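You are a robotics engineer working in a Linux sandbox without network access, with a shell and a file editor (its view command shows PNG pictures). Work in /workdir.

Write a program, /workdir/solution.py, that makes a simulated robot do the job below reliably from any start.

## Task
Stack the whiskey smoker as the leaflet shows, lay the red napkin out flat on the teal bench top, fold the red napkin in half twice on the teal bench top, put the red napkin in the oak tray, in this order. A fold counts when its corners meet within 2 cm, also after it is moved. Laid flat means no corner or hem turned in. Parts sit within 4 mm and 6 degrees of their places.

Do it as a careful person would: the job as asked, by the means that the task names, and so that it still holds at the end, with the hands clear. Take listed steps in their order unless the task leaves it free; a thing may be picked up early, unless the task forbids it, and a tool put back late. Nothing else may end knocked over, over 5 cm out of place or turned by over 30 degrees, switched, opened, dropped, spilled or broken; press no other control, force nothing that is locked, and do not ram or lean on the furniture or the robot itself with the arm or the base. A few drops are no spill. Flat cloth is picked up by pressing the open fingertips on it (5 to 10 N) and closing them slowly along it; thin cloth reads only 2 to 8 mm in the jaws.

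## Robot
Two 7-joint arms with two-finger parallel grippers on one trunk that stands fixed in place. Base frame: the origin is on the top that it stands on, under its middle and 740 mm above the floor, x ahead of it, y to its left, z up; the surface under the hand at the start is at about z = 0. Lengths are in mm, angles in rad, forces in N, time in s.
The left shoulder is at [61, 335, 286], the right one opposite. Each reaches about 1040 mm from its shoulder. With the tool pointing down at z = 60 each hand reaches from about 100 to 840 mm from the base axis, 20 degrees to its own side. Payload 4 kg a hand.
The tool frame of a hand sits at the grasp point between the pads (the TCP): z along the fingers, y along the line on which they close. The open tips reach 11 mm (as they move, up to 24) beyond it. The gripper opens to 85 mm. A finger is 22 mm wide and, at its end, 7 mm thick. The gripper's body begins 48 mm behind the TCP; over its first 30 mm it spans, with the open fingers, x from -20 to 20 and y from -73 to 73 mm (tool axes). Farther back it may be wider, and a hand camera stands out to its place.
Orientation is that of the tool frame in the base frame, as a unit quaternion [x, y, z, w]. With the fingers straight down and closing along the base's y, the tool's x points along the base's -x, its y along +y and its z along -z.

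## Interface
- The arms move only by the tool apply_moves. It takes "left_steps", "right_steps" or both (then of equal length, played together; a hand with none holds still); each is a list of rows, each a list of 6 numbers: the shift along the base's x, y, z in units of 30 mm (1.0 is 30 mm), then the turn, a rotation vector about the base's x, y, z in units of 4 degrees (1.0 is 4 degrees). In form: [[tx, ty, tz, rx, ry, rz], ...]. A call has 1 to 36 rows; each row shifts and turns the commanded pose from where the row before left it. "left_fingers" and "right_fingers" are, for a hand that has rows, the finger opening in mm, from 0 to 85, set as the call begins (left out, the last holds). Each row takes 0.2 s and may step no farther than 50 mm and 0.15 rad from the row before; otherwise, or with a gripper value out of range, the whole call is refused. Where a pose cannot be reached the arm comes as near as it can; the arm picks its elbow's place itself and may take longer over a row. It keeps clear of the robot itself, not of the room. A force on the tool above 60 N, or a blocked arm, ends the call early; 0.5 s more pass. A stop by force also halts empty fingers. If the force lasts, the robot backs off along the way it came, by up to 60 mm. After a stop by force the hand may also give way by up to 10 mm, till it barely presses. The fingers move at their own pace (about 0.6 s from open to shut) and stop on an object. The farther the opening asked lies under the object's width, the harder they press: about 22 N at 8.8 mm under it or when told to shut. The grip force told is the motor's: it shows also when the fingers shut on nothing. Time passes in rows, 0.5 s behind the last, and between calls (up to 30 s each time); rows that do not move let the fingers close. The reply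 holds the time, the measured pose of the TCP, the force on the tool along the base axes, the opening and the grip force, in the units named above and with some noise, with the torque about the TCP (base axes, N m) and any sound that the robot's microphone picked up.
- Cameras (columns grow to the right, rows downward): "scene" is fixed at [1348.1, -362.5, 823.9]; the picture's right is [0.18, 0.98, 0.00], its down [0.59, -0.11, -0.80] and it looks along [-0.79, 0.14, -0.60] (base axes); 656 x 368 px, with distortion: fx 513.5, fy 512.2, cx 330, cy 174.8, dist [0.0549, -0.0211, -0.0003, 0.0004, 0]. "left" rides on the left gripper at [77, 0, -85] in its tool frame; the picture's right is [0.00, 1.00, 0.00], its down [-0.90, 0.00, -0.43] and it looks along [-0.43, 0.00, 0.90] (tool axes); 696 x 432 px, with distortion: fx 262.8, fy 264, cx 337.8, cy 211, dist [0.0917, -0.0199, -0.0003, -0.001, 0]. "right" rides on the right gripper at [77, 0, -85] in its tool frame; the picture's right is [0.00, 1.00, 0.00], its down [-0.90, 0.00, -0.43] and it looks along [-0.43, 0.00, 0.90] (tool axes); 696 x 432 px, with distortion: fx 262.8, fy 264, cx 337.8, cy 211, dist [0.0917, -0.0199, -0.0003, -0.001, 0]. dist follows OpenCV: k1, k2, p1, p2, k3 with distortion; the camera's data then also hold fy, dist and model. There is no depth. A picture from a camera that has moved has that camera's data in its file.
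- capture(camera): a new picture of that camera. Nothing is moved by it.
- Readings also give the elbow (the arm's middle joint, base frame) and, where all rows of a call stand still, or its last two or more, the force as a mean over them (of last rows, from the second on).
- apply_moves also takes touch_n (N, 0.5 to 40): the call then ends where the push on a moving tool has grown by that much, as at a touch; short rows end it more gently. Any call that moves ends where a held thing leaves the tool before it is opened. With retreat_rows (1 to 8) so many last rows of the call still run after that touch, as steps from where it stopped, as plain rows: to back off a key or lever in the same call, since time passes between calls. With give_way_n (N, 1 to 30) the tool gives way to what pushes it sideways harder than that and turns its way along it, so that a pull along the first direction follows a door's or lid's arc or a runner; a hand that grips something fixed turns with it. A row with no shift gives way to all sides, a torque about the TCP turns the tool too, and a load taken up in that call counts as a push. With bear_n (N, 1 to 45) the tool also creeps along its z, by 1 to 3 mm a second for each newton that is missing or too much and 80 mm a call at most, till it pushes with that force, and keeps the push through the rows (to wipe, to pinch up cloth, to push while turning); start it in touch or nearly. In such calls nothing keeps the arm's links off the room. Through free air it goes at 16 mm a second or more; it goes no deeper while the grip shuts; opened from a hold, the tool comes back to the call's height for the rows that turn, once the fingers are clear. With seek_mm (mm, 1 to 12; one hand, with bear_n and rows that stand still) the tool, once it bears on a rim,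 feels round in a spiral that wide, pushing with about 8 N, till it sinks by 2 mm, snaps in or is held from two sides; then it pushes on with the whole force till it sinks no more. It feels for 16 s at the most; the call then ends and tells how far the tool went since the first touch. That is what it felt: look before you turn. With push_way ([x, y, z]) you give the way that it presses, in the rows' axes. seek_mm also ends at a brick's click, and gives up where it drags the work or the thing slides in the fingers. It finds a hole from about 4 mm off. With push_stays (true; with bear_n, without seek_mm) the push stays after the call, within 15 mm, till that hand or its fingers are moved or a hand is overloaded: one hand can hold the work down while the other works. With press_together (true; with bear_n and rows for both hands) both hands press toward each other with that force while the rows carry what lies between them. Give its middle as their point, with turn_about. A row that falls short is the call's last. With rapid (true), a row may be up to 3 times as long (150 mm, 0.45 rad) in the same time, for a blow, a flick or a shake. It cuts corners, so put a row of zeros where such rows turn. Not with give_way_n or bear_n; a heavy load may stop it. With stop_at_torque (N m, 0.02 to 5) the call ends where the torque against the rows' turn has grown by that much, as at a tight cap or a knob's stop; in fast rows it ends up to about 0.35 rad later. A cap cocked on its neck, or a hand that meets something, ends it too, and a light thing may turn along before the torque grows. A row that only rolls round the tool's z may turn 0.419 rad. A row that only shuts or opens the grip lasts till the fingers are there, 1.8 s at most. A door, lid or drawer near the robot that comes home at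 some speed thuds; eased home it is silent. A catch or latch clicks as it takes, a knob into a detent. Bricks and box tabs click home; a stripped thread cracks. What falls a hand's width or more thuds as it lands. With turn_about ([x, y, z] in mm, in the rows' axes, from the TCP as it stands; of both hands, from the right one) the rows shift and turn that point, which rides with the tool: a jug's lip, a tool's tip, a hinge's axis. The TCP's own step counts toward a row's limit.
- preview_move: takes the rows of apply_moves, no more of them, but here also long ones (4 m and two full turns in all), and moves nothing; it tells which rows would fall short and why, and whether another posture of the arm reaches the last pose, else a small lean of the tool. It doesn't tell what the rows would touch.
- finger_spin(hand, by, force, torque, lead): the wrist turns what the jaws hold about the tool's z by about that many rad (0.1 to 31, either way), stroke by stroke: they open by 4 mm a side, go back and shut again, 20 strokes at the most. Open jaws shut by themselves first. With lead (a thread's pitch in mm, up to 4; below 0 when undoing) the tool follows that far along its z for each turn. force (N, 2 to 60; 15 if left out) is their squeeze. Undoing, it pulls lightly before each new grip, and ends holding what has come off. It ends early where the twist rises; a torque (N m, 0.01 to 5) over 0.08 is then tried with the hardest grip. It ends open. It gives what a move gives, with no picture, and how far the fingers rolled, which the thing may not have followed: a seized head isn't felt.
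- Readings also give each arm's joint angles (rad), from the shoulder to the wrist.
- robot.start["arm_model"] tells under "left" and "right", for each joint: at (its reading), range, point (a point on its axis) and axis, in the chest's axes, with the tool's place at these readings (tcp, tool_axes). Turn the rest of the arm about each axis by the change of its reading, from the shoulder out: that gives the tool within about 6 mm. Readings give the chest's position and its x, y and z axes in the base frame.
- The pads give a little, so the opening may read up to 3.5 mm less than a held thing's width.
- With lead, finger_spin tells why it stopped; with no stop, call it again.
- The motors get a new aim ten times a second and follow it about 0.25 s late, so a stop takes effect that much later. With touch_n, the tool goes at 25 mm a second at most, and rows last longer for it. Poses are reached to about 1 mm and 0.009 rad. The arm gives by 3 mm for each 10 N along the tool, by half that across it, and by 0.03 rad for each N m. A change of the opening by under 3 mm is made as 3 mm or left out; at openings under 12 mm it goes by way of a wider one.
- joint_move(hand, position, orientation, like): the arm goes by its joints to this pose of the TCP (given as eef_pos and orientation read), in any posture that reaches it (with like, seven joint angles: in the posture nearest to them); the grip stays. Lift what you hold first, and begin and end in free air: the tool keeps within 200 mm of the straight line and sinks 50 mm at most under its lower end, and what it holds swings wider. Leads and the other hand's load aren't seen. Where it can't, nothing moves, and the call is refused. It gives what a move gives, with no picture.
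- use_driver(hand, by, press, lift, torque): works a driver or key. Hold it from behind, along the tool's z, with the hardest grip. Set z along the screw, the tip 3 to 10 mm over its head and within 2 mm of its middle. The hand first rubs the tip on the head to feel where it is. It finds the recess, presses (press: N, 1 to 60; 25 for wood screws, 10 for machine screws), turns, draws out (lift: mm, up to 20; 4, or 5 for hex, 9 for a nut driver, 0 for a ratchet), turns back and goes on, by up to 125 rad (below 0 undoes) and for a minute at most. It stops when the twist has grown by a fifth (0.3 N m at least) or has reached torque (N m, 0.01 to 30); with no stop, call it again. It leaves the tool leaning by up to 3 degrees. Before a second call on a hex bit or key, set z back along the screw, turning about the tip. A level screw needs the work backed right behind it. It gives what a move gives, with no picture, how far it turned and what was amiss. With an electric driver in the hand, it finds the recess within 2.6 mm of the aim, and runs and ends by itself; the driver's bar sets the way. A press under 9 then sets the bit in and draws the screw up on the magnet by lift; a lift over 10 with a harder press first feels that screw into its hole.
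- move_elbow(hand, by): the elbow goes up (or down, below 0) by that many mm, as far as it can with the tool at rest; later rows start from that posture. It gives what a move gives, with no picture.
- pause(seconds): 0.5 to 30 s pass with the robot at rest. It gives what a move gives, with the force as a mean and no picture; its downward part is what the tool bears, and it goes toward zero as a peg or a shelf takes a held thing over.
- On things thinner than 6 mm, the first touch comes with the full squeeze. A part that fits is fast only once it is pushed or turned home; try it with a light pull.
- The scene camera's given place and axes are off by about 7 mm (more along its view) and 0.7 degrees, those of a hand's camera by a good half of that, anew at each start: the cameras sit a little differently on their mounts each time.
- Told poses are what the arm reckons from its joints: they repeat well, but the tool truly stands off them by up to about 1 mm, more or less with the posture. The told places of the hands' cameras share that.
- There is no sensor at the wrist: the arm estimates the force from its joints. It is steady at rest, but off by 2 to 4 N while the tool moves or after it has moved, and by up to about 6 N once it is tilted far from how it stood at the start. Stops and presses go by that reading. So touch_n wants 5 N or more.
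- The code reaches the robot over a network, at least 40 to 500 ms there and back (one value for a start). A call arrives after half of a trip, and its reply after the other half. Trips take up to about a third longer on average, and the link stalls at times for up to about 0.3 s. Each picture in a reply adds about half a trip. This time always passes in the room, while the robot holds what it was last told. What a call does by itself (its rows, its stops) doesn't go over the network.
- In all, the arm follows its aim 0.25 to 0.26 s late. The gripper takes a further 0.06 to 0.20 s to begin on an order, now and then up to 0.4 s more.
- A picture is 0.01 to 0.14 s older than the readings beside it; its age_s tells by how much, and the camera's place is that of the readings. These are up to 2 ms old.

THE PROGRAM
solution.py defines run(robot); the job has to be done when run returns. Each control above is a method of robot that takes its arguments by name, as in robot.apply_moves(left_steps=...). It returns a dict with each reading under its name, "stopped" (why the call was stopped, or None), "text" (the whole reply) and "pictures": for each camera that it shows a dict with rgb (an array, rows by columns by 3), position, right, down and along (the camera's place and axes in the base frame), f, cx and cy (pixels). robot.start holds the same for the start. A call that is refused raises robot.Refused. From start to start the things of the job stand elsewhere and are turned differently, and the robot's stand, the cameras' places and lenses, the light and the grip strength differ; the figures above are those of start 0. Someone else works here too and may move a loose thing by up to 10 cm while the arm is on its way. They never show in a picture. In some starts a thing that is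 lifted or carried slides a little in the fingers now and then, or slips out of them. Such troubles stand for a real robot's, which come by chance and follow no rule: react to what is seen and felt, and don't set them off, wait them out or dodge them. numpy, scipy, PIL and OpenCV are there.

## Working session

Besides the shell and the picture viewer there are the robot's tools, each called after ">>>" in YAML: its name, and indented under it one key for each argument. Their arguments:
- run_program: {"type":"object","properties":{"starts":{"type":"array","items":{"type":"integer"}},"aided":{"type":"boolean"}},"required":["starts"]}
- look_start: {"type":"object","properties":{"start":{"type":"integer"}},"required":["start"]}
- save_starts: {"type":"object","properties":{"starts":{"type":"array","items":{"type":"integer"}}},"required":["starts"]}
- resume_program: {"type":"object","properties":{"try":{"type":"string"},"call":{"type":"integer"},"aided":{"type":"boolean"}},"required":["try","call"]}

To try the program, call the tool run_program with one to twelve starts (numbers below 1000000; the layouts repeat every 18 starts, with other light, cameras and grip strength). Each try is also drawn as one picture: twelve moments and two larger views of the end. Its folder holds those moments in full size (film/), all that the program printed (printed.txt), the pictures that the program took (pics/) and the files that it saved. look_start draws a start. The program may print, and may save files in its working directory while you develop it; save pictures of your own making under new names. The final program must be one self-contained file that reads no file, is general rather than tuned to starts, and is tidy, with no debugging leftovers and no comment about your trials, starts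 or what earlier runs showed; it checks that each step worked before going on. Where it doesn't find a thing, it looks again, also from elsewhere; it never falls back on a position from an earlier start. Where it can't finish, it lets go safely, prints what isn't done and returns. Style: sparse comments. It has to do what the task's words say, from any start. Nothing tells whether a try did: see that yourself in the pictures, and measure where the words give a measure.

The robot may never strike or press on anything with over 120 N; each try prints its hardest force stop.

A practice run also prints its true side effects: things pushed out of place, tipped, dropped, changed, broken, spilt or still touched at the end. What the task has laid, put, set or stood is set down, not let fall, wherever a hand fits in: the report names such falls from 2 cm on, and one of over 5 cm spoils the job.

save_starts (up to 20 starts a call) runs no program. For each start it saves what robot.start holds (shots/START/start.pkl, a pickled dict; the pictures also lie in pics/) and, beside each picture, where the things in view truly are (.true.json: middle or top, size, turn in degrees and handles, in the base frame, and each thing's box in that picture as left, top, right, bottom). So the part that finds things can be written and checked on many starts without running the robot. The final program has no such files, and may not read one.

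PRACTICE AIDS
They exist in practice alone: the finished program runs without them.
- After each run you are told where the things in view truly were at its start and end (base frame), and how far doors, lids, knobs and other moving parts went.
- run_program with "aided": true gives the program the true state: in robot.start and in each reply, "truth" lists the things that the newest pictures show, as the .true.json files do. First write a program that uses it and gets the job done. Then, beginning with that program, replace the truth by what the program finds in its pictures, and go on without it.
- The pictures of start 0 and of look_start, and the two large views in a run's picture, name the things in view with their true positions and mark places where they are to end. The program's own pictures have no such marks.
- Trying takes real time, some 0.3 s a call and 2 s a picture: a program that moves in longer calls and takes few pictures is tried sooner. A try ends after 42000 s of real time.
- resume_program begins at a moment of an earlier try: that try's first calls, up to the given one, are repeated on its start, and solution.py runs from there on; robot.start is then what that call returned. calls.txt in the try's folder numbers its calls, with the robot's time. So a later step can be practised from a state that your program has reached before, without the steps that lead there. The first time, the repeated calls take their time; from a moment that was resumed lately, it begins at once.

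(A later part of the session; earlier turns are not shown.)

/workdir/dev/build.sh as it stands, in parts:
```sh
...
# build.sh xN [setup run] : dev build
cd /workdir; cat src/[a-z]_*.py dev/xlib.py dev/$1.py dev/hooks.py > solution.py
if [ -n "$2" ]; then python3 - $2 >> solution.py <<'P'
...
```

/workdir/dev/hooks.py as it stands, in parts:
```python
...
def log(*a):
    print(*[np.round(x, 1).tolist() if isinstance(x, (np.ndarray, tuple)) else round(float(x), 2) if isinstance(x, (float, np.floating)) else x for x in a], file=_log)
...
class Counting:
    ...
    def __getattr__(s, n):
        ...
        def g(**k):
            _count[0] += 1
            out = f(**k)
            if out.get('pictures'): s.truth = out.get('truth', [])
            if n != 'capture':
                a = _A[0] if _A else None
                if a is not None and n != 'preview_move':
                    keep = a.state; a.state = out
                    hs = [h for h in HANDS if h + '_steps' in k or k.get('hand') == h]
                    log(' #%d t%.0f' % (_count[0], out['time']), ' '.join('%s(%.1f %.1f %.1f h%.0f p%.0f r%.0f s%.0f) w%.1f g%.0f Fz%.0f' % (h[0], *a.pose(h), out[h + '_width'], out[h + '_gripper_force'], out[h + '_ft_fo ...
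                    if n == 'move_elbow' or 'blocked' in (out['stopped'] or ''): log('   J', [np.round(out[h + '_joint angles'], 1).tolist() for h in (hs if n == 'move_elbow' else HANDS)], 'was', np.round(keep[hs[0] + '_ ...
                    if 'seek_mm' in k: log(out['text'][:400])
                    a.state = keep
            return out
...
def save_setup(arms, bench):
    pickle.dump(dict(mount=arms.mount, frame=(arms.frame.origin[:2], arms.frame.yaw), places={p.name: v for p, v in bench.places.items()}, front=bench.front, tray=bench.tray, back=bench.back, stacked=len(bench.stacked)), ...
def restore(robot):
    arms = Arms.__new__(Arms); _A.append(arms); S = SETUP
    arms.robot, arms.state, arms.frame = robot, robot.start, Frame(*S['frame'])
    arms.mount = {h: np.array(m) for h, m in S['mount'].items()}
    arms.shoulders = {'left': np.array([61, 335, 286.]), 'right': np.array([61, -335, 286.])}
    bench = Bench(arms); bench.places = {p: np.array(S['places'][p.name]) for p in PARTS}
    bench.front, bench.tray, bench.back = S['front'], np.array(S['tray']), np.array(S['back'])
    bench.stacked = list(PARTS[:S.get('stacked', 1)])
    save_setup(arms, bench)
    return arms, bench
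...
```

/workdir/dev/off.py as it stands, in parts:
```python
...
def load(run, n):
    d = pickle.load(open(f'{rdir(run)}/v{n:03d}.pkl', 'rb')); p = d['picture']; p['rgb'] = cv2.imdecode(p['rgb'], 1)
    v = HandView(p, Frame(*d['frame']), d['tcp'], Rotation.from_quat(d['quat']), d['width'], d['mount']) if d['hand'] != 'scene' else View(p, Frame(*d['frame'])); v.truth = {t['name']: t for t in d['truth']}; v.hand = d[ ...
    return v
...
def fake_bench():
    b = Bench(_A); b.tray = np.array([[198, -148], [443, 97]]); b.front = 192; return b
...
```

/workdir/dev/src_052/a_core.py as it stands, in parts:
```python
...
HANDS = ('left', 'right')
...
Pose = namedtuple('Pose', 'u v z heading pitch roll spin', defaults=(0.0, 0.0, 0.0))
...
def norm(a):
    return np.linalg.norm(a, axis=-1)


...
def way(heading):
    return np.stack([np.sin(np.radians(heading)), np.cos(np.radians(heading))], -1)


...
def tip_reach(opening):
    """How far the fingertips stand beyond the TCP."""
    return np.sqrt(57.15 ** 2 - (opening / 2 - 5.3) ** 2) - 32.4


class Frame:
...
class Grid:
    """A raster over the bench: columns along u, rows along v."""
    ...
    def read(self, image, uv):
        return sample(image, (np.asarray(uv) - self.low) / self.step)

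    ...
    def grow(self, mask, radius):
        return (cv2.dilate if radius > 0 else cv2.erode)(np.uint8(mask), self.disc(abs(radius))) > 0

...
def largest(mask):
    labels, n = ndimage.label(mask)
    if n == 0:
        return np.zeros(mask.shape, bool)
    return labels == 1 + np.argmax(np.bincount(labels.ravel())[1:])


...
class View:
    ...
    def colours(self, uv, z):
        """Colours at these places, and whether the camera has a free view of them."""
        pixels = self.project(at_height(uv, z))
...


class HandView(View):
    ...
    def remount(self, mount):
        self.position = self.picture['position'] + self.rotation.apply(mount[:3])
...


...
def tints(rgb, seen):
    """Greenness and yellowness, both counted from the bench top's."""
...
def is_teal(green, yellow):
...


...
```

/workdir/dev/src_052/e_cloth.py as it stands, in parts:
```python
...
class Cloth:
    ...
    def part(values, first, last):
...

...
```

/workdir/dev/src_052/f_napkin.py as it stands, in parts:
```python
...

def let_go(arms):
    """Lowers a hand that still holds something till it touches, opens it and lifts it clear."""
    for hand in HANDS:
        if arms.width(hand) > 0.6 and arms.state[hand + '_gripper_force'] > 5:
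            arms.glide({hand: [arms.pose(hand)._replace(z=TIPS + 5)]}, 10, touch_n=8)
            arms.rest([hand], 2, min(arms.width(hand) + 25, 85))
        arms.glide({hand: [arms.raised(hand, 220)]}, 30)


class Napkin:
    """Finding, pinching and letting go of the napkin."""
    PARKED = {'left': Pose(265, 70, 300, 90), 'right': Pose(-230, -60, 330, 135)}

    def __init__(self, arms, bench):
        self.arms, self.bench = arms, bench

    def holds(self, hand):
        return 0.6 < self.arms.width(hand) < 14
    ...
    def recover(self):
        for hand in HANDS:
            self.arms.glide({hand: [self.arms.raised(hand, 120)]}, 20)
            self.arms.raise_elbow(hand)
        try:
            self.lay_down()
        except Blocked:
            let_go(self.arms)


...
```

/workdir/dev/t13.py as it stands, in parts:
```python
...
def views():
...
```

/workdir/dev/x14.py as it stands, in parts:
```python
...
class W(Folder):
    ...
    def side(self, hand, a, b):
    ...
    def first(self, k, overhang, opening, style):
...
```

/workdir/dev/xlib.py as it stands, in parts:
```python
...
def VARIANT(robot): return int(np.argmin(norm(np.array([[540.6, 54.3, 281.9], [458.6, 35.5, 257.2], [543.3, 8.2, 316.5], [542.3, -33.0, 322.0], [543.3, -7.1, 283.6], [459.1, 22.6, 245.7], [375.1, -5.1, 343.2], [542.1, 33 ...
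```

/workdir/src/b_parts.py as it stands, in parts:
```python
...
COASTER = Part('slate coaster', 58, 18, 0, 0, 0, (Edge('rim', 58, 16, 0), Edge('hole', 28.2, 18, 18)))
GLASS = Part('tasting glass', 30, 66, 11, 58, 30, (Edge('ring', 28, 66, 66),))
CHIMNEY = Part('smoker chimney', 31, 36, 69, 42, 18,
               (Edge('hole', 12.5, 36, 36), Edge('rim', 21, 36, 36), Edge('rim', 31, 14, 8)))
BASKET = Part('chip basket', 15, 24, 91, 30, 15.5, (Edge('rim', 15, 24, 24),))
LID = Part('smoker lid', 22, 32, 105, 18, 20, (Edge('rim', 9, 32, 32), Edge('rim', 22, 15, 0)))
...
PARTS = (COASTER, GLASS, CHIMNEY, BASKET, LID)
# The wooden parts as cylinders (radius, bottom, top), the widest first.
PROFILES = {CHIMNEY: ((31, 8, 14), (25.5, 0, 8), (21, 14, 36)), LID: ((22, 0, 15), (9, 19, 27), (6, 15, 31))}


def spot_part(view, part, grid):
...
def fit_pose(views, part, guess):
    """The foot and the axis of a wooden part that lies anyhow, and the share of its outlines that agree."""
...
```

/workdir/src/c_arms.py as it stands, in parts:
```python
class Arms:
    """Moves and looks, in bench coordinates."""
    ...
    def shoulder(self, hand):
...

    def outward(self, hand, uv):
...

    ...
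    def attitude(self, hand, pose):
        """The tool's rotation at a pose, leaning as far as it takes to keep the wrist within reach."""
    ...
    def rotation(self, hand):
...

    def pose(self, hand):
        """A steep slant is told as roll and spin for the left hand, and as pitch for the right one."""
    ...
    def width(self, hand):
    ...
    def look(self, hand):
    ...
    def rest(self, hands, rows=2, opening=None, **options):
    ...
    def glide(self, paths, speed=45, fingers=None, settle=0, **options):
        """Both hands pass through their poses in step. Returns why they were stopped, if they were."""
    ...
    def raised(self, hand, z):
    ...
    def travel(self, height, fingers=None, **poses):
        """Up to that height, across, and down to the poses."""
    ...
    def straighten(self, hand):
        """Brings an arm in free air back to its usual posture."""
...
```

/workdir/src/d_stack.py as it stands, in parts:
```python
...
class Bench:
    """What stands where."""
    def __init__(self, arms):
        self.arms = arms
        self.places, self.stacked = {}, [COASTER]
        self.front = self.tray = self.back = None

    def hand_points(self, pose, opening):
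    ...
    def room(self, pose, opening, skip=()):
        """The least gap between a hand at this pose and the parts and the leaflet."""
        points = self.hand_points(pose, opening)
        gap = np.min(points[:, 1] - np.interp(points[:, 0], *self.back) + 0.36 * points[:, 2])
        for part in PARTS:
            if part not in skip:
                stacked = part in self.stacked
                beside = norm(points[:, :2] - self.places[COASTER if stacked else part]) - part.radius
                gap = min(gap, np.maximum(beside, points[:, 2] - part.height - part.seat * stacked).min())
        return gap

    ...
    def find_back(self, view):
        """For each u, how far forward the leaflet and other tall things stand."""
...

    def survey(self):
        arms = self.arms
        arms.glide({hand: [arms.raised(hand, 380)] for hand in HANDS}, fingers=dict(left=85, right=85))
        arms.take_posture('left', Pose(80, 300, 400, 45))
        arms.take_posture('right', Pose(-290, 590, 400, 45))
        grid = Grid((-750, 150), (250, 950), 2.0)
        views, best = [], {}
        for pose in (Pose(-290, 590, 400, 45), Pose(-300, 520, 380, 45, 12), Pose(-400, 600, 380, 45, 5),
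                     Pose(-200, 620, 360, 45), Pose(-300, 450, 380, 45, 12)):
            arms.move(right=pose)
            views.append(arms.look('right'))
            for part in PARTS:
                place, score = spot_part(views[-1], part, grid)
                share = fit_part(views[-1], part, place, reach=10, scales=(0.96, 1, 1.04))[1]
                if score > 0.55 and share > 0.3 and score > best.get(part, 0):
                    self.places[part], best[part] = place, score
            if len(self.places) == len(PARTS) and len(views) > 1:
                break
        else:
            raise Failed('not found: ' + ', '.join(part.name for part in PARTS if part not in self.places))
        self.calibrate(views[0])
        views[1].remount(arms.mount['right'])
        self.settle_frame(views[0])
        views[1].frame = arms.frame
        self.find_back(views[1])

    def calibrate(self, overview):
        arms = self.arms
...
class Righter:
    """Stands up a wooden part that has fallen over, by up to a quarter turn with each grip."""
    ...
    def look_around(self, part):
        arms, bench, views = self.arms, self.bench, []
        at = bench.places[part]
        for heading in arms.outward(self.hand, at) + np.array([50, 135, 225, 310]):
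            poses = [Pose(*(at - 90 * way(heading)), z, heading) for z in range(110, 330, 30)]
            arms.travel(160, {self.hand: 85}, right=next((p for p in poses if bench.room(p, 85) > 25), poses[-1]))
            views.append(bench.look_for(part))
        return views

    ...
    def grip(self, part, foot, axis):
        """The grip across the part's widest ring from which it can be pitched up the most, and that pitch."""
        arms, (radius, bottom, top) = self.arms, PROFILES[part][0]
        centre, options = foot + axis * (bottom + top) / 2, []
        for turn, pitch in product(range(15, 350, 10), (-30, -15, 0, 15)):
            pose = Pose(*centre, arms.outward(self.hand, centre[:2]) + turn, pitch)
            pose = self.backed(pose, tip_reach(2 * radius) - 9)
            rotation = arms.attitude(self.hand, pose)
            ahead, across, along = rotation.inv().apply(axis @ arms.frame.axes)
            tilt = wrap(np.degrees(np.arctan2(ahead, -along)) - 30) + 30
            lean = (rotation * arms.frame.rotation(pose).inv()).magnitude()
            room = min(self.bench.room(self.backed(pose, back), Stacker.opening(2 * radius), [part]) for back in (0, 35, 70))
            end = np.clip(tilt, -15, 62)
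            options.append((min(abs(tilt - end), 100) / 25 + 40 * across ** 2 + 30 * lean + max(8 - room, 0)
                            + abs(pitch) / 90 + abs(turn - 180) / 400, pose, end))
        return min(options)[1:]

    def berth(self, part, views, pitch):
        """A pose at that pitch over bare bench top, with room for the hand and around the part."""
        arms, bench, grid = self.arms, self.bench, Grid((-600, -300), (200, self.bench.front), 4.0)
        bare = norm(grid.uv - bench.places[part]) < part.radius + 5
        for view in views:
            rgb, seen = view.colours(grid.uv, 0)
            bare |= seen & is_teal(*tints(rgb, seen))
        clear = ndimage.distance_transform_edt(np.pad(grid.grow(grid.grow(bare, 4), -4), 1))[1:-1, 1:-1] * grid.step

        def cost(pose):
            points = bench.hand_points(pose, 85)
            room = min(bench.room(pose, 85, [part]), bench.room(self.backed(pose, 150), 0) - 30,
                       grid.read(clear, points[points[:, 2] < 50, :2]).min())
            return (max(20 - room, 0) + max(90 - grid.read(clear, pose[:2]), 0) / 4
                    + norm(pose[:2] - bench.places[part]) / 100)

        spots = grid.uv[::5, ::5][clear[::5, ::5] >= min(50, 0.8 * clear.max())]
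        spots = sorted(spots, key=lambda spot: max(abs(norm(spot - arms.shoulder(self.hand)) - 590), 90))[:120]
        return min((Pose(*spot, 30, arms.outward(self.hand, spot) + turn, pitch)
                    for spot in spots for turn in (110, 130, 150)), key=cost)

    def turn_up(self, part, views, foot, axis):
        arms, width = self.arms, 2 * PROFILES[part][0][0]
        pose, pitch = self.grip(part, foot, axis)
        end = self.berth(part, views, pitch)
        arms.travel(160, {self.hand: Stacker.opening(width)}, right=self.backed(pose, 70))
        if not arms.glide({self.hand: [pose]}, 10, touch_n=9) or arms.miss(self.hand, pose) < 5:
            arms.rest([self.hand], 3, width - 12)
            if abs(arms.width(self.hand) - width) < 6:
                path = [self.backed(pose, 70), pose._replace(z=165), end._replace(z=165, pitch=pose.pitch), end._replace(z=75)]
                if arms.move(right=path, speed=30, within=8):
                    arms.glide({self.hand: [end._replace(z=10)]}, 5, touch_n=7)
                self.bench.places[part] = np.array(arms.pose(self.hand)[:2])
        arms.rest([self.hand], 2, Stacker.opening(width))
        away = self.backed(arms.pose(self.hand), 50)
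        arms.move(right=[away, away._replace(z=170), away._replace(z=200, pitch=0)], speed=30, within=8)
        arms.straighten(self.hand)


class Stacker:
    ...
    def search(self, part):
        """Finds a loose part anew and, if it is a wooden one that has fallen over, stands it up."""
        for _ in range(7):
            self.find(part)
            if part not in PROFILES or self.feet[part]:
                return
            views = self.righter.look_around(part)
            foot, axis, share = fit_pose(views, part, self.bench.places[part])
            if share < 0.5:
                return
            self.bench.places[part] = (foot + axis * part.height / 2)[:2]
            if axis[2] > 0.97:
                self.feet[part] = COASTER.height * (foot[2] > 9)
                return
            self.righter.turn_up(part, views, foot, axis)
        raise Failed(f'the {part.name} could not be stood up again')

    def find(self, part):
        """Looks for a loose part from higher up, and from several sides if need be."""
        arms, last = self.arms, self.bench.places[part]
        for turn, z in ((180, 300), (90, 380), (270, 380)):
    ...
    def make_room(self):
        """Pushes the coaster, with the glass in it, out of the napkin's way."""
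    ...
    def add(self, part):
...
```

```bash
cd /workdir && python3 - <<'P'
s=open('src/b_parts.py').read()
s=s.replace("""# The wooden parts as cylinders (radius, bottom, top), the widest first.
""","""# The wooden parts as cylinders (radius, bottom, top), the widest first, and their tilt when they lie on their side.
""").replace("(6, 15, 31))}\n","(6, 15, 31))}\nLYING_TILT = {CHIMNEY: 115, LID: 133}\n")
open('src/b_parts.py','w').write(s)

s=open('src/f_napkin.py').read()
a=s.index("def let_go(arms):"); b=s.index("class Napkin:")
s=s[:a]+s[b:]
s=s.replace("let_go(self.arms)","self.arms.let_go()")
open('src/f_napkin.py','w').write(s)
s=open('src/g_fold.py').read()
s=s.replace("let_go(arms)","arms.let_go()")
open('src/g_fold.py','w').write(s)
s=open('src/c_arms.py').read()
s+='''
    def let_go(self):
        """Lowers a hand that still holds something till it touches, opens it and lifts it clear."""
        for hand in HANDS:
            if self.width(hand) > 0.6 and self.state[hand + '_gripper_force'] > 5:
                self.glide({hand: [self.pose(hand)._replace(z=tip_reach(0) + 5)]}, 10, touch_n=8)
                self.rest([hand], 2, min(self.width(hand) + 25, 85))
            self.glide({hand: [self.raised(hand, 220)]}, 30)
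'''
open('src/c_arms.py','w').write(s)

s=open('src/d_stack.py').read()
s=s.replace("self.front = self.tray = self.back = None","self.front = self.tray = self.back = self.end = None")
s=s.replace('''        """The least gap between a hand at this pose and the parts and the leaflet."""
        points = self.hand_points(pose, opening)
        gap = np.min(points[:, 1] - np.interp(points[:, 0], *self.back) + 0.36 * points[:, 2])
''','''        """The least gap between a hand at this pose and the parts, the leaflet and what lies past the bench's end."""
        points = self.hand_points(pose, opening)
        gap = np.min(points[:, 1] - np.interp(points[:, 0], *self.back) + 0.36 * points[:, 2])
        gap = min(gap, points[:, 0].min() - self.end + 70)
''')
s=s.replace('''    def survey(self):''','''    def find_end(self, view):
        grid = Grid((-900, -150), (0, self.front), 4.0)
        rgb, seen = view.colours(grid.uv, 0)
        self.end = grid.uv[largest(grid.grow(seen & is_teal(*tints(rgb, seen)), -8)), 0].min() - 8

    def survey(self):''')
s=s.replace("""        self.find_back(views[1])
""","""        self.find_back(views[1])
        self.find_end(views[1])
""")
s=s.replace("""            poses = [Pose(*(at - 90 * way(heading)), z, heading) for z in range(110, 330, 30)]
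            arms.travel(160, {self.hand: 85}, right=next((p for p in poses if bench.room(p, 85) > 25), poses[-1]))
""","""            poses = [Pose(*(at - gap * way(heading)), z, heading) for gap in (90, 40, -10, -50) for z in (110, 140, 170, 200)]
            arms.travel(160, {self.hand: 85}, right=max(poses, key=lambda pose: min(bench.room(pose, 85), 25)))
""")
s=s.replace('''        """The grip across the part's widest ring from which it can be pitched up the most, and that pitch."""''',
'''        """A grip across the part's widest ring, and the pitch that stands it up or else lays it on its side."""''')
s=s.replace("""            end = np.clip(tilt, -15, 62)
            options.append((min(abs(tilt - end), 100) / 25 + 40 * across ** 2 + 30 * lean + max(8 - room, 0)
""","""            end = np.clip(tilt, -15, 62)
            if abs(tilt - end) > 56:
                end = np.clip(tilt - np.sign(tilt) * LYING_TILT[part], -30, 62)
            options.append((min(abs(tilt - end), 140) / 25 + 40 * across ** 2 + 30 * lean + max(8 - room, 0)
""")
s=s.replace("""            return (max(20 - room, 0) + max(90 - grid.read(clear, pose[:2]), 0) / 4
                    + norm(pose[:2] - bench.places[part]) / 100)
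""","""            return max(20 - room, 0) + max(90 - grid.read(clear, pose[:2]), 0) / 4 + norm(pose[:2]) / 25
""")
s=s.replace("""        spots = sorted(spots, key=lambda spot: max(abs(norm(spot - arms.shoulder(self.hand)) - 590), 90))[:120]
""","""        spots = sorted(spots, key=lambda spot: max(abs(norm(spot - arms.shoulder(self.hand)) - 570), 100))[:150]
""")
s=s.replace("""            self.righter.turn_up(part, views, foot, axis)
""","""            try:
                self.righter.turn_up(part, views, foot, axis)
            except Blocked:
                self.arms.let_go()
            self.arms.straighten(self.hand)
""").replace("""speed=30, within=8)
        arms.straighten(self.hand)
""","""speed=30, within=8)
""")
open('src/d_stack.py','w').write(s)
for f in ('dev/hooks.py','dev/xlib.py'):
    s=open(f).read()
    s=s.replace("back=bench.back,","back=bench.back, end=bench.end,").replace("    bench.stacked = list(","    bench.end = S.get('end', -590)\n    bench.stacked = list(")
    s=s.replace("w%.1f g%.0f Fz%.0f' % (h[0], *a.pose(h), out[h + '_width'], out[h + '_gripper_force'], out[h + '_ft_force'][2])","w%.1f g%.0f Fz%.0f e%.0f' % (h[0], *a.pose(h), out[h + '_width'], out[h + '_gripper_force'], out[h + '_ft_force'][2], out[h + '_elbow'][2])")
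    open(f,'w').write(s)
P
cat > dev/x22.py <<'P'
def topple(st, part, i):
    arms, bench, rng, r = st.arms, st.bench, np.random.RandomState(i * 7 + len(part.name)), st.righter
    arms.travel(200, right=Pose(-280, -40, 380, 140, 8), fingers={'right': 85}); views = [arms.look('right')]
    st.find(part)
    keep = PROFILES[part]; PROFILES[part] = ((9, 2, 14),) if part is LID else ((21, 0, 16),)
    tilt = LYING_TILT[part]; LYING_TILT[part] = 0
    r.grip = lambda *a: (Righter.grip(r, *a)[0], 72)
    r.turn_up(part, views, np.r_[bench.places[part], part.height], np.array([0, 0, -1.]))
    del r.grip; PROFILES[part] = keep; LYING_TILT[part] = tilt
    arms.straighten('right')
    st.find(part); views = r.look_around(part); foot, axis, share = fit_pose(views, part, bench.places[part])
    if share > 0.5:
        bench.places[part] = (foot + axis * 17)[:2]
        def anywhere(part, views, pitch):
            for _ in range(200):
                spot = bench.places[COASTER] + rng.uniform(95, 170) * way(rng.uniform(120, 260))
                p = Pose(*spot, 30, arms.outward('right', spot) + rng.uniform(30, 330), held[0].pitch)
                if bench.room(p, 70, [part]) > 8 and (arms.attitude('right', p) * arms.frame.rotation(p).inv()).magnitude() < 0.03: return p
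            return p
        held = r.grip(part, foot, axis)
        r.berth = anywhere; r.turn_up(part, views, foot, axis); del r.berth
        arms.straighten('right')
    log('TOPPLED')

def run(robot):
    np.random.seed(0)
    arms = Arms(robot); bench = Bench(arms); bench.survey(); log('END', bench.end)
    i = VARIANT(robot)
    st = Stacker(arms, bench)
    try:
        st.add(GLASS); st.make_room(); save_setup(arms, bench)
        if i % 2:
            topple(st, CHIMNEY, i); st.search(CHIMNEY); st.add(CHIMNEY)
        else:
            st.add(CHIMNEY); st.add(BASKET); topple(st, LID, i); st.search(LID); st.add(LID)
        print('ok')
    except Failed as e:
        print(e); log('FAILED', str(e))
P
dev/build.sh x22; cd dev; python3 - <<'P'
from off import *
out=[]
for d in sorted(glob.glob('/workdir/runs/05[24]_*')):
    run=d.split('/')[-1]
    try: S=pickle.load(open(d+'/setup.pkl','rb'))
    except Exception: continue
    v=load(run,2); v.frame=Frame(*S['frame']); v.remount(S['mount']['right']); b=fake_bench(); b.front=S['front']; b.find_end(v); out.append(round(b.end))
print(out)
P
```

```text
built
undefined: ['SETUP'] unused: ['os', 'restore', 'time', 'tips', 'truth_corners']
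unknown attrs: [] unused defs: ['anywhere', 'make', 'misses', 'pusher', 'restore', 'tips', 'truth_corners', 'view']
[-612, -612, -616, -612, -612, -612, -612, -612, -616, -612, -612, -616, -612, -616, -604, -616, -616, -604, -612, -612, -616, -616]
```

>>> run_program:
  starts: [130,131,132,133,134,135,136,137,138,139,140,141]
  aided: true

```text
start 130: the program ran to its end; ended at 51 s after 32 calls; force stops 0; side effects: none; picture: runs/055_start130/film.png
truly, at the start (base frame, mm): slate coaster middle [608.0, -103.0, 9.0], turned 152.0 degrees; tasting glass middle [677.0, -320.0, 33.0], turned 103.0 degrees; smoker chimney middle [632.0, -406.0, 18.0], turned 133.0 degrees; chip basket middle [544.0, -330.0, 12.0], turned 156.0 degrees; smoker lid middle [520.0, -261.0, 16.0], turned 128.0 degrees; red napkin middle [398.0, -69.0, 21.0], its own corners [[453.0, -134.0, 1.0], [340.0, -124.0, 1.0], [337.0, 47.0, 1.0], [497.0, -27.0, 1.0]], 31% lying open; teal bench top top [318.0, -177.0, 0.0], turned 135.0 degrees; leaflet middle [463.0, -500.0, 133.0], turned 138.0 degrees
truly, at the end (base frame, mm): slate coaster middle [608.0, -103.0, 9.0], turned 152.0 degrees; tasting glass middle [677.0, -320.0, 33.0], turned 103.0 degrees; smoker chimney middle [632.0, -406.0, 18.0], turned 133.0 degrees; chip basket middle [544.0, -330.0, 12.0], turned 156.0 degrees; smoker lid middle [520.0, -261.0, 16.0], turned 128.0 degrees; red napkin middle [398.0, -69.0, 21.0], its own corners [[453.0, -134.0, 1.0], [340.0, -124.0, 1.0], [337.0, 47.0, 1.0], [497.0, -27.0, 1.0]], 31% lying open; teal bench top top [318.0, -177.0, 0.0], turned 135.0 degrees; tray top [173.0, 152.0, 6.0], turned 135.0 degrees; oak tray middle [173.0, 152.0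, 13.0], turned 135.0 degrees; leaflet middle [463.0, -500.0, 133.0], turned 138.0 degrees
the slate coaster is not in its place

start 131: the program ran to its end; ended at 239 s after 126 calls; force stops 0; side effects: none; picture: runs/055_start131/film.png
truly, at the start (base frame, mm): slate coaster middle [605.0, -286.0, 9.0], turned 135.0 degrees; tasting glass middle [713.0, -185.0, 33.0], turned 155.0 degrees; smoker chimney middle [722.0, -340.0, 18.0], turned 115.0 degrees; chip basket middle [506.0, -394.0, 12.0], turned 141.0 degrees; smoker lid middle [399.0, -268.0, 16.0], turned 101.0 degrees; red napkin middle [398.0, -69.0, 21.0], its own corners [[453.0, -134.0, 1.0], [340.0, -124.0, 1.0], [337.0, 47.0, 1.0], [497.0, -27.0, 1.0]], 31% lying open; teal bench top top [318.0, -177.0, 0.0], turned 135.0 degrees; tray top [173.0, 152.0, 6.0], turned 135.0 degrees; leaflet middle [446.0, -565.0, 133.0], turned 136.0 degrees; oak tray middle [173.0, 152.0, 13.0], turned 135.0 degrees
truly, at the end (base frame, mm): slate coaster middle [599.0, -325.0, 9.0], turned 135.0 degrees; tasting glass middle [599.0, -324.0, 44.0], turned 145.0 degrees; smoker chimney middle [598.0, -323.0, 87.0], turned 116.0 degrees; chip basket middle [598.0, -323.0, 103.0], turned 150.0 degrees; smoker lid middle [598.0, -323.0, 121.0], turned 45.0 degrees; red napkin middle [398.0, -69.0, 21.0], its own corners [[453.0, -134.0, 1.0], [340.0, -124.0, 1.0], [337.0, 47.0, 1.0], [497.0, -27.0, 1.0]], 31% lying open; teal bench top top [318.0, -177.0, 0.0], turned 135.0 degrees; tray top [173.0, 152.0, 6.0], turned 135.0 degrees; leaflet middle [446.0, -565.0, 133.0], turned 136.0 degrees; oak tray middle [173.0, 152.0, 13.0], turned 135.0 degrees
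ok

start 132: the program ran to its end; ended at 242 s after 119 calls; force stops 0; side effects: none; picture: runs/055_start132/film.png
truly, at the start (base frame, mm): slate coaster middle [628.0, -165.0, 9.0], turned 156.0 degrees; tasting glass middle [683.0, -300.0, 33.0], turned 114.0 degrees; smoker chimney middle [544.0, -460.0, 18.0], turned 120.0 degrees; chip basket middle [558.0, -264.0, 12.0], turned 144.0 degrees; smoker lid middle [464.0, -252.0, 16.0], turned 141.0 degrees; red napkin middle [398.0, -69.0, 21.0], its own corners [[453.0, -134.0, 1.0], [340.0, -124.0, 1.0], [337.0, 47.0, 1.0], [497.0, -27.0, 1.0]], 31% lying open; teal bench top top [318.0, -177.0, 0.0], turned 135.0 degrees; tray top [173.0, 152.0, 6.0], turned 135.0 degrees; leaflet middle [375.0, -519.0, 133.0], turned 133.0 degrees; oak tray middle [173.0, 152.0, 13.0], turned 135.0 degrees
truly, at the end (base frame, mm): slate coaster middle [698.0, -235.0, 9.0], turned 156.0 degrees; tasting glass middle [698.0, -234.0, 44.0], turned 127.0 degrees; smoker chimney middle [698.0, -234.0, 87.0], turned -93.0 degrees; chip basket middle [552.0, -257.0, 12.0], turned 142.0 degrees; smoker lid middle [464.0, -252.0, 16.0], turned 141.0 degrees; red napkin middle [398.0, -69.0, 21.0], its own corners [[453.0, -134.0, 1.0], [340.0, -124.0, 1.0], [337.0, 47.0, 1.0], [497.0, -27.0, 1.0]], 31% lying open; teal bench top top [318.0, -177.0, 0.0], turned 135.0 degrees; tray top [173.0, 152.0, 6.0], turned 135.0 degrees; oak tray middle [173.0, 152.0, 13.0], turned 135.0 degrees; leaflet middle [375.0, -519.0, 133.0], turned 133.0 degrees
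ok

start 133: the program ran to its end; ended at 220 s after 126 calls; force stops 0; side effects: none; picture: runs/055_start133/film.png
truly, at the start (base frame, mm): slate coaster middle [639.0, -242.0, 9.0], turned 113.0 degrees; tasting glass middle [731.0, -381.0, 33.0], turned 100.0 degrees; smoker chimney middle [627.0, -449.0, 18.0], turned 112.0 degrees; chip basket middle [468.0, -405.0, 12.0], turned 164.0 degrees; smoker lid middle [520.0, -307.0, 16.0], turned 143.0 degrees; red napkin middle [398.0, -69.0, 21.0], its own corners [[453.0, -134.0, 1.0], [340.0, -124.0, 1.0], [337.0, 47.0, 1.0], [497.0, -27.0, 1.0]], 31% lying open; teal bench top top [318.0, -177.0, 0.0], turned 135.0 degrees; tray top [173.0, 152.0, 6.0], turned 135.0 degrees; leaflet middle [423.0, -569.0, 133.0], turned 132.0 degrees; oak tray middle [173.0, 152.0, 13.0], turned 135.0 degrees
truly, at the end (base frame, mm): slate coaster middle [666.0, -273.0, 9.0], turned 111.0 degrees; tasting glass middle [666.0, -272.0, 44.0], turned 111.0 degrees; smoker chimney middle [665.0, -272.0, 87.0], turned 130.0 degrees; chip basket middle [665.0, -272.0, 103.0], turned 178.0 degrees; smoker lid middle [665.0, -272.0, 121.0], turned 55.0 degrees; red napkin middle [398.0, -69.0, 21.0], its own corners [[453.0, -134.0, 1.0], [340.0, -124.0, 1.0], [337.0, 47.0, 1.0], [497.0, -27.0, 1.0]], 31% lying open; teal bench top top [318.0, -177.0, 0.0], turned 135.0 degrees; tray top [173.0, 152.0, 6.0], turned 135.0 degrees; leaflet middle [423.0, -569.0, 133.0], turned 132.0 degrees; oak tray middle [173.0, 152.0, 13.0], turned 135.0 degrees
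ok

start 134: the program ran to its end; ended at 232 s after 130 calls; force stops 0; side effects: none; picture: runs/055_start134/film.png
truly, at the start (base frame, mm): slate coaster middle [615.0, -169.0, 9.0], turned 105.0 degrees; tasting glass middle [660.0, -326.0, 33.0], turned 145.0 degrees; smoker chimney middle [619.0, -434.0, 18.0], turned 102.0 degrees; chip basket middle [572.0, -353.0, 12.0], turned 145.0 degrees; smoker lid middle [507.0, -329.0, 16.0], turned 115.0 degrees; red napkin middle [398.0, -69.0, 21.0], its own corners [[453.0, -134.0, 1.0], [340.0, -124.0, 1.0], [337.0, 47.0, 1.0], [497.0, -27.0, 1.0]], 31% lying open; teal bench top top [318.0, -177.0, 0.0], turned 135.0 degrees; tray top [173.0, 152.0, 6.0], turned 135.0 degrees; leaflet middle [452.0, -515.0, 133.0], turned 131.0 degrees; oak tray middle [173.0, 152.0, 13.0], turned 135.0 degrees
truly, at the end (base frame, mm): slate coaster middle [692.0, -241.0, 9.0], turned 103.0 degrees; tasting glass middle [692.0, -240.0, 44.0], turned 160.0 degrees; smoker chimney middle [691.0, -240.0, 87.0], turned 120.0 degrees; chip basket middle [692.0, -240.0, 103.0], turned 156.0 degrees; smoker lid middle [692.0, -240.0, 121.0], turned 96.0 degrees; red napkin middle [398.0, -69.0, 21.0], its own corners [[453.0, -134.0, 1.0], [340.0, -124.0, 1.0], [337.0, 47.0, 1.0], [497.0, -27.0, 1.0]], 31% lying open; teal bench top top [318.0, -177.0, 0.0], turned 135.0 degrees; tray top [173.0, 152.0, 6.0], turned 135.0 degrees; leaflet middle [452.0, -515.0, 133.0], turned 131.0 degrees; oak tray middle [173.0, 152.0, 13.0], turned 135.0 degrees
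ok

start 135: the program ran to its end; ended at 260 s after 123 calls; force stops 0; side effects: none; picture: runs/055_start135/film.png
truly, at the start (base frame, mm): slate coaster middle [608.0, -182.0, 9.0], turned 149.0 degrees; tasting glass middle [710.0, -270.0, 33.0], turned 125.0 degrees; smoker chimney middle [676.0, -435.0, 18.0], turned 150.0 degrees; chip basket middle [588.0, -384.0, 12.0], turned 102.0 degrees; smoker lid middle [518.0, -325.0, 16.0], turned 137.0 degrees; red napkin middle [398.0, -69.0, 21.0], its own corners [[453.0, -134.0, 1.0], [340.0, -124.0, 1.0], [337.0, 47.0, 1.0], [497.0, -27.0, 1.0]], 31% lying open; teal bench top top [318.0, -177.0, 0.0], turned 135.0 degrees; tray top [173.0, 152.0, 6.0], turned 135.0 degrees; leaflet middle [444.0, -537.0, 133.0], turned 119.0 degrees; oak tray middle [173.0, 152.0, 13.0], turned 135.0 degrees
truly, at the end (base frame, mm): slate coaster middle [684.0, -258.0, 9.0], turned 149.0 degrees; tasting glass middle [684.0, -258.0, 44.0], turned 134.0 degrees; smoker chimney middle [684.0, -258.0, 87.0], turned 23.0 degrees; chip basket middle [587.0, -382.0, 12.0], turned 103.0 degrees; smoker lid middle [518.0, -325.0, 16.0], turned 137.0 degrees; red napkin middle [398.0, -69.0, 21.0], its own corners [[453.0, -134.0, 1.0], [340.0, -124.0, 1.0], [337.0, 47.0, 1.0], [497.0, -27.0, 1.0]], 31% lying open; teal bench top top [318.0, -177.0, 0.0], turned 135.0 degrees; tray top [173.0, 152.0, 6.0], turned 135.0 degrees; leaflet middle [444.0, -537.0, 133.0], turned 119.0 degrees; oak tray middle [173.0, 152.0, 13.0], turned 135.0 degrees
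ok

start 136: the program ran to its end; ended at 254 s after 120 calls; force stops 0; side effects: none; picture: runs/055_start136/film.png
truly, at the start (base frame, mm): slate coaster middle [613.0, -176.0, 9.0], turned 108.0 degrees; tasting glass middle [786.0, -241.0, 33.0], turned 147.0 degrees; smoker chimney middle [659.0, -411.0, 18.0], turned 167.0 degrees; chip basket middle [532.0, -369.0, 12.0], turned 110.0 degrees; smoker lid middle [495.0, -277.0, 16.0], turned 148.0 degrees; red napkin middle [398.0, -69.0, 21.0], its own corners [[453.0, -134.0, 1.0], [340.0, -124.0, 1.0], [337.0, 47.0, 1.0], [497.0, -27.0, 1.0]], 31% lying open; teal bench top top [318.0, -177.0, 0.0], turned 135.0 degrees; tray top [173.0, 152.0, 6.0], turned 135.0 degrees; leaflet middle [440.0, -507.0, 133.0], turned 127.0 degrees; oak tray middle [173.0, 152.0, 13.0], turned 135.0 degrees
truly, at the end (base frame, mm): slate coaster middle [684.0, -249.0, 9.0], turned 106.0 degrees; tasting glass middle [683.0, -249.0, 44.0], turned 155.0 degrees; smoker chimney middle [683.0, -249.0, 87.0], turned -19.0 degrees; chip basket middle [532.0, -369.0, 12.0], turned 110.0 degrees; smoker lid middle [495.0, -277.0, 16.0], turned 148.0 degrees; red napkin middle [398.0, -69.0, 21.0], its own corners [[453.0, -134.0, 1.0], [340.0, -124.0, 1.0], [337.0, 47.0, 1.0], [497.0, -27.0, 1.0]], 31% lying open; teal bench top top [318.0, -177.0, 0.0], turned 135.0 degrees; tray top [173.0, 152.0, 6.0], turned 135.0 degrees; leaflet middle [440.0, -507.0, 133.0], turned 127.0 degrees; oak tray middle [173.0, 152.0, 13.0], turned 135.0 degrees
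ok

start 137: the program ran to its end; ended at 238 s after 127 calls; force stops 0; side effects: none; picture: runs/055_start137/film.png
truly, at the start (base frame, mm): slate coaster middle [629.0, -223.0, 9.0], turned 116.0 degrees; tasting glass middle [745.0, -310.0, 33.0], turned 147.0 degrees; smoker chimney middle [664.0, -400.0, 18.0], turned 123.0 degrees; chip basket middle [547.0, -320.0, 12.0], turned 129.0 degrees; smoker lid middle [460.0, -311.0, 16.0], turned 138.0 degrees; red napkin middle [398.0, -69.0, 21.0], its own corners [[453.0, -134.0, 1.0], [340.0, -124.0, 1.0], [337.0, 47.0, 1.0], [497.0, -27.0, 1.0]], 31% lying open; teal bench top top [318.0, -177.0, 0.0], turned 135.0 degrees; tray top [173.0, 152.0, 6.0], turned 135.0 degrees; leaflet middle [439.0, -551.0, 133.0], turned 140.0 degrees
truly, at the end (base frame, mm): slate coaster middle [676.0, -262.0, 9.0], turned 118.0 degrees; tasting glass middle [676.0, -261.0, 44.0], turned 159.0 degrees; smoker chimney middle [677.0, -261.0, 87.0], turned 137.0 degrees; chip basket middle [677.0, -261.0, 103.0], turned 149.0 degrees; smoker lid middle [677.0, -261.0, 121.0], turned 134.0 degrees; red napkin middle [398.0, -69.0, 21.0], its own corners [[453.0, -134.0, 1.0], [340.0, -124.0, 1.0], [337.0, 47.0, 1.0], [497.0, -27.0, 1.0]], 31% lying open; teal bench top top [318.0, -177.0, 0.0], turned 135.0 degrees; tray top [173.0, 152.0, 6.0], turned 135.0 degrees; leaflet middle [439.0, -551.0, 133.0], turned 140.0 degrees; oak tray middle [173.0, 152.0, 13.0], turned 135.0 degrees
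ok

start 138: the program ran to its end; ended at 291 s after 121 calls; force stops 0; side effects: none; picture: runs/055_start138/film.png
truly, at the start (base frame, mm): slate coaster middle [605.0, -236.0, 9.0], turned 110.0 degrees; tasting glass middle [753.0, -362.0, 33.0], turned 113.0 degrees; smoker chimney middle [635.0, -419.0, 18.0], turned 140.0 degrees; chip basket middle [549.0, -339.0, 12.0], turned 147.0 degrees; smoker lid middle [468.0, -308.0, 16.0], turned 145.0 degrees; red napkin middle [398.0, -69.0, 21.0], its own corners [[453.0, -134.0, 1.0], [340.0, -124.0, 1.0], [337.0, 47.0, 1.0], [497.0, -27.0, 1.0]], 31% lying open; tray top [173.0, 152.0, 6.0], turned 135.0 degrees; leaflet middle [406.0, -470.0, 133.0], turned 140.0 degrees
truly, at the end (base frame, mm): slate coaster middle [658.0, -279.0, 9.0], turned 107.0 degrees; tasting glass middle [657.0, -278.0, 44.0], turned 122.0 degrees; smoker chimney middle [658.0, -278.0, 87.0], turned -45.0 degrees; chip basket middle [549.0, -339.0, 12.0], turned 147.0 degrees; smoker lid middle [468.0, -308.0, 16.0], turned 145.0 degrees; red napkin middle [398.0, -69.0, 21.0], its own corners [[453.0, -134.0, 1.0], [340.0, -124.0, 1.0], [337.0, 47.0, 1.0], [497.0, -27.0, 1.0]], 31% lying open; teal bench top top [318.0, -177.0, 0.0], turned 135.0 degrees; tray top [173.0, 152.0, 6.0], turned 135.0 degrees; leaflet middle [406.0, -470.0, 133.0], turned 140.0 degrees; oak tray middle [173.0, 152.0, 13.0], turned 135.0 degrees
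ok

start 139: the program ran to its end; ended at 294 s after 122 calls; force stops 0; side effects: none; picture: runs/055_start139/film.png
truly, at the start (base frame, mm): slate coaster middle [654.0, -209.0, 9.0], turned 117.0 degrees; tasting glass middle [738.0, -324.0, 33.0], turned 132.0 degrees; smoker chimney middle [623.0, -433.0, 18.0], turned 155.0 degrees; chip basket middle [585.0, -316.0, 12.0], turned 120.0 degrees; smoker lid middle [493.0, -397.0, 16.0], turned 163.0 degrees; red napkin middle [398.0, -69.0, 21.0], its own corners [[453.0, -134.0, 1.0], [340.0, -124.0, 1.0], [337.0, 47.0, 1.0], [497.0, -27.0, 1.0]], 31% lying open; teal bench top top [318.0, -177.0, 0.0], turned 135.0 degrees; tray top [173.0, 152.0, 6.0], turned 135.0 degrees; leaflet middle [433.0, -565.0, 133.0], turned 130.0 degrees; oak tray middle [173.0, 152.0, 13.0], turned 135.0 degrees
truly, at the end (base frame, mm): slate coaster middle [691.0, -244.0, 9.0], turned 119.0 degrees; tasting glass middle [690.0, -244.0, 44.0], turned 146.0 degrees; smoker chimney middle [691.0, -243.0, 87.0], turned -45.0 degrees; chip basket middle [585.0, -316.0, 12.0], turned 120.0 degrees; smoker lid middle [493.0, -397.0, 16.0], turned 163.0 degrees; red napkin middle [398.0, -69.0, 21.0], its own corners [[453.0, -134.0, 1.0], [340.0, -124.0, 1.0], [337.0, 47.0, 1.0], [497.0, -27.0, 1.0]], 31% lying open; teal bench top top [318.0, -177.0, 0.0], turned 135.0 degrees; tray top [173.0, 152.0, 6.0], turned 135.0 degrees; oak tray middle [173.0, 152.0, 13.0], turned 135.0 degrees; leaflet middle [433.0, -565.0, 133.0], turned 130.0 degrees
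ok

start 140: the program ran to its end; ended at 172 s after 94 calls; force stops 0; side effects: sm lid on the floor; picture: runs/055_start140/film.png
truly, at the start (base frame, mm): slate coaster middle [576.0, -206.0, 9.0], turned 142.0 degrees; tasting glass middle [658.0, -335.0, 33.0], turned 131.0 degrees; smoker chimney middle [486.0, -413.0, 18.0], turned 116.0 degrees; chip basket middle [397.0, -351.0, 12.0], turned 155.0 degrees; smoker lid middle [453.0, -259.0, 16.0], turned 112.0 degrees; red napkin middle [398.0, -69.0, 21.0], its own corners [[453.0, -134.0, 1.0], [340.0, -124.0, 1.0], [337.0, 47.0, 1.0], [497.0, -27.0, 1.0]], 31% lying open; teal bench top top [318.0, -177.0, 0.0], turned 135.0 degrees; tray top [173.0, 152.0, 6.0], turned 135.0 degrees; leaflet middle [396.0, -550.0, 133.0], turned 135.0 degrees; oak tray middle [173.0, 152.0, 13.0], turned 135.0 degrees
truly, at the end (base frame, mm): slate coaster middle [655.0, -284.0, 9.0], turned 142.0 degrees; tasting glass middle [654.0, -283.0, 44.0], turned 146.0 degrees; smoker chimney middle [655.0, -283.0, 87.0], turned 133.0 degrees; chip basket middle [655.0, -283.0, 103.0], turned 149.0 degrees; smoker lid middle [1301.0, -54.0, -722.0], turned -61.0 degrees; red napkin middle [398.0, -69.0, 21.0], its own corners [[453.0, -134.0, 1.0], [340.0, -124.0, 1.0], [337.0, 47.0, 1.0], [497.0, -27.0, 1.0]], 31% lying open; teal bench top top [318.0, -177.0, 0.0], turned 135.0 degrees; tray top [173.0, 152.0, 6.0], turned 135.0 degrees; leaflet middle [396.0, -550.0, 133.0], turned 135.0 degrees; oak tray middle [173.0, 152.0, 13.0], turned 135.0 degrees
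the smoker lid was not found

start 141: the program ran to its end; ended at 131 s after 68 calls; force stops 0; side effects: none; picture: runs/055_start141/film.png
truly, at the start (base frame, mm): slate coaster middle [668.0, -196.0, 9.0], turned 152.0 degrees; tasting glass middle [774.0, -303.0, 33.0], turned 160.0 degrees; smoker chimney middle [633.0, -416.0, 18.0], turned 112.0 degrees; chip basket middle [593.0, -317.0, 12.0], turned 100.0 degrees; smoker lid middle [483.0, -258.0, 16.0], turned 136.0 degrees; red napkin middle [398.0, -69.0, 21.0], its own corners [[453.0, -134.0, 1.0], [340.0, -124.0, 1.0], [337.0, 47.0, 1.0], [497.0, -27.0, 1.0]], 31% lying open; teal bench top top [318.0, -177.0, 0.0], turned 135.0 degrees; leaflet middle [425.0, -526.0, 133.0], turned 154.0 degrees; oak tray middle [173.0, 152.0, 13.0], turned 135.0 degrees
truly, at the end (base frame, mm): slate coaster middle [705.0, -231.0, 9.0], turned 150.0 degrees; tasting glass middle [704.0, -230.0, 44.0], turned 111.0 degrees; smoker chimney middle [606.0, -203.0, 26.0], turned -41.0 degrees; chip basket middle [593.0, -317.0, 12.0], turned 100.0 degrees; smoker lid middle [483.0, -258.0, 16.0], turned 136.0 degrees; red napkin middle [398.0, -69.0, 21.0], its own corners [[453.0, -134.0, 1.0], [340.0, -124.0, 1.0], [337.0, 47.0, 1.0], [497.0, -27.0, 1.0]], 31% lying open; teal bench top top [318.0, -177.0, 0.0], turned 135.0 degrees; tray top [176.0, 152.0, 6.0], turned 136.0 degrees; leaflet middle [425.0, -526.0, 133.0], turned 154.0 degrees; oak tray middle [176.0, 152.0, 13.0], turned 136.0 degrees
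an arm was stopped on its way: stopped in row 1 (right hand): the arm was blocked (forearm on something outside); the commanded pose is now the measured one
```

```bash
cd /workdir; ls; ls runs | tail -30; wc -l src/*.py; cat runs/055_start130/log.txt | head -60
```

```text
__pycache__
dev
pics
runs
shots
solution.py
src
start0
view
053_start124
053_start125
053_start126
053_start127
053_start128
053_start129
054_start118
054_start119
054_start120
054_start121
054_start122
054_start123
054_start124
054_start125
054_start126
054_start127
054_start128
054_start129
055_start130
055_start131
055_start132
055_start133
055_start134
055_start135
055_start136
055_start137
055_start138
055_start139
055_start140
055_start141
  215 src/a_core.py
  173 src/b_parts.py
  156 src/c_arms.py
  498 src/d_stack.py
   97 src/e_cloth.py
  275 src/f_napkin.py
  204 src/g_fold.py
 1618 total
 #1 t1 l(39.1 541.8 380.6 h0 p0 r0 s0) w85.2 g0 Fz-0 e617 r(-392.2 501.0 380.1 h-0 p-0 r-0 s0) w85.2 g0 Fz-0 e661  
 #2 t5 l(80.0 299.9 400.2 h45 p-0 r-0 s0) w85.2 g0 Fz-3 e705  
 #3 t8 r(-289.8 590.3 400.1 h45 p-0 r0 s0) w85.2 g0 Fz-0 e640  
 #4 t9 r(-290.0 590.2 399.8 h45 p-0 r0 s0) w85.2 g0 Fz-0 e640  
  look right v001 survey
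 #6 t10 r(-300.2 519.4 380.9 h45 p12 r-0 s0) w85.2 g0 Fz-0 e657  
  look right v002 survey
 #8 t13 r(-101.4 604.4 228.4 h93 p1 r0 s0) w85.2 g0 Fz-1 e597  
  look right v003 calibrate
 #10 t14 r(-102.2 603.9 130.7 h93 p-0 r0 s0) w85.2 g0 Fz-0 e574  
  look right v004 calibrate
 #12 t18 r(-102.5 603.9 129.2 h193 p-0 r-0 s0) w85.2 g0 Fz-1 e564  
  look right v005 calibrate
 #14 t21 r(-102.5 603.5 130.2 h283 p-0 r-0 s0) w85.2 g0 Fz0 e539  
  look right v006 calibrate
mount [-1.6, -2.2, 0.0, -0.1, -0.1, 0.0] err 0.06
 #16 t26 r(-295.5 607.7 340.3 h184 p0 r-0 s0) w85.2 g0 Fz1 e627  
 #17 t28 l(-9.5 492.3 219.9 h72 p-0 r0 s0) w85.2 g0 Fz-1 e622  
  look left v007 calibrate
 #19 t31 l(-34.8 522.6 280.4 h141 p20 r-0 s0) w85.2 g0 Fz-1 e665  
  look left v008 calibrate
 #21 t33 l(-47.2 539.0 129.7 h141 p15 r-0 s0) w85.2 g0 Fz1 e608  
  look left v009 calibrate
 #23 t36 l(-10.0 491.4 200.4 h201 p-0 r0 s0) w85.2 g0 Fz-2 e616  
  look left v010 calibrate
mount [-1.4, 4.8, 4.1, -0.1, 0.1, 0.5] err 0.17
 #25 t42 l(111.2 269.5 399.9 h45 p5 r-0 s0) w85.2 g0 Fz-0 e706  
  look left v011 settle_frame
END -620.0
> add
> measure_top 0.0
 #27 t44 r(-169.3 93.0 92.3 h157 p-0 r-0 s0) w85.2 g0 Fz0 e542  
  look right v012 measure_top
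 #29 t47 r(-171.5 93.0 93.1 h208 p-0 r0 s0) w85.2 g0 Fz1 e526  
  look right v013 measure_top
 #31 t51 r(-168.3 92.8 93.6 h108 p0 r0 s0) w85.2 g0 Fz1 e554  
  look right v014 measure_top
FAILED the slate coaster is not in its place
```

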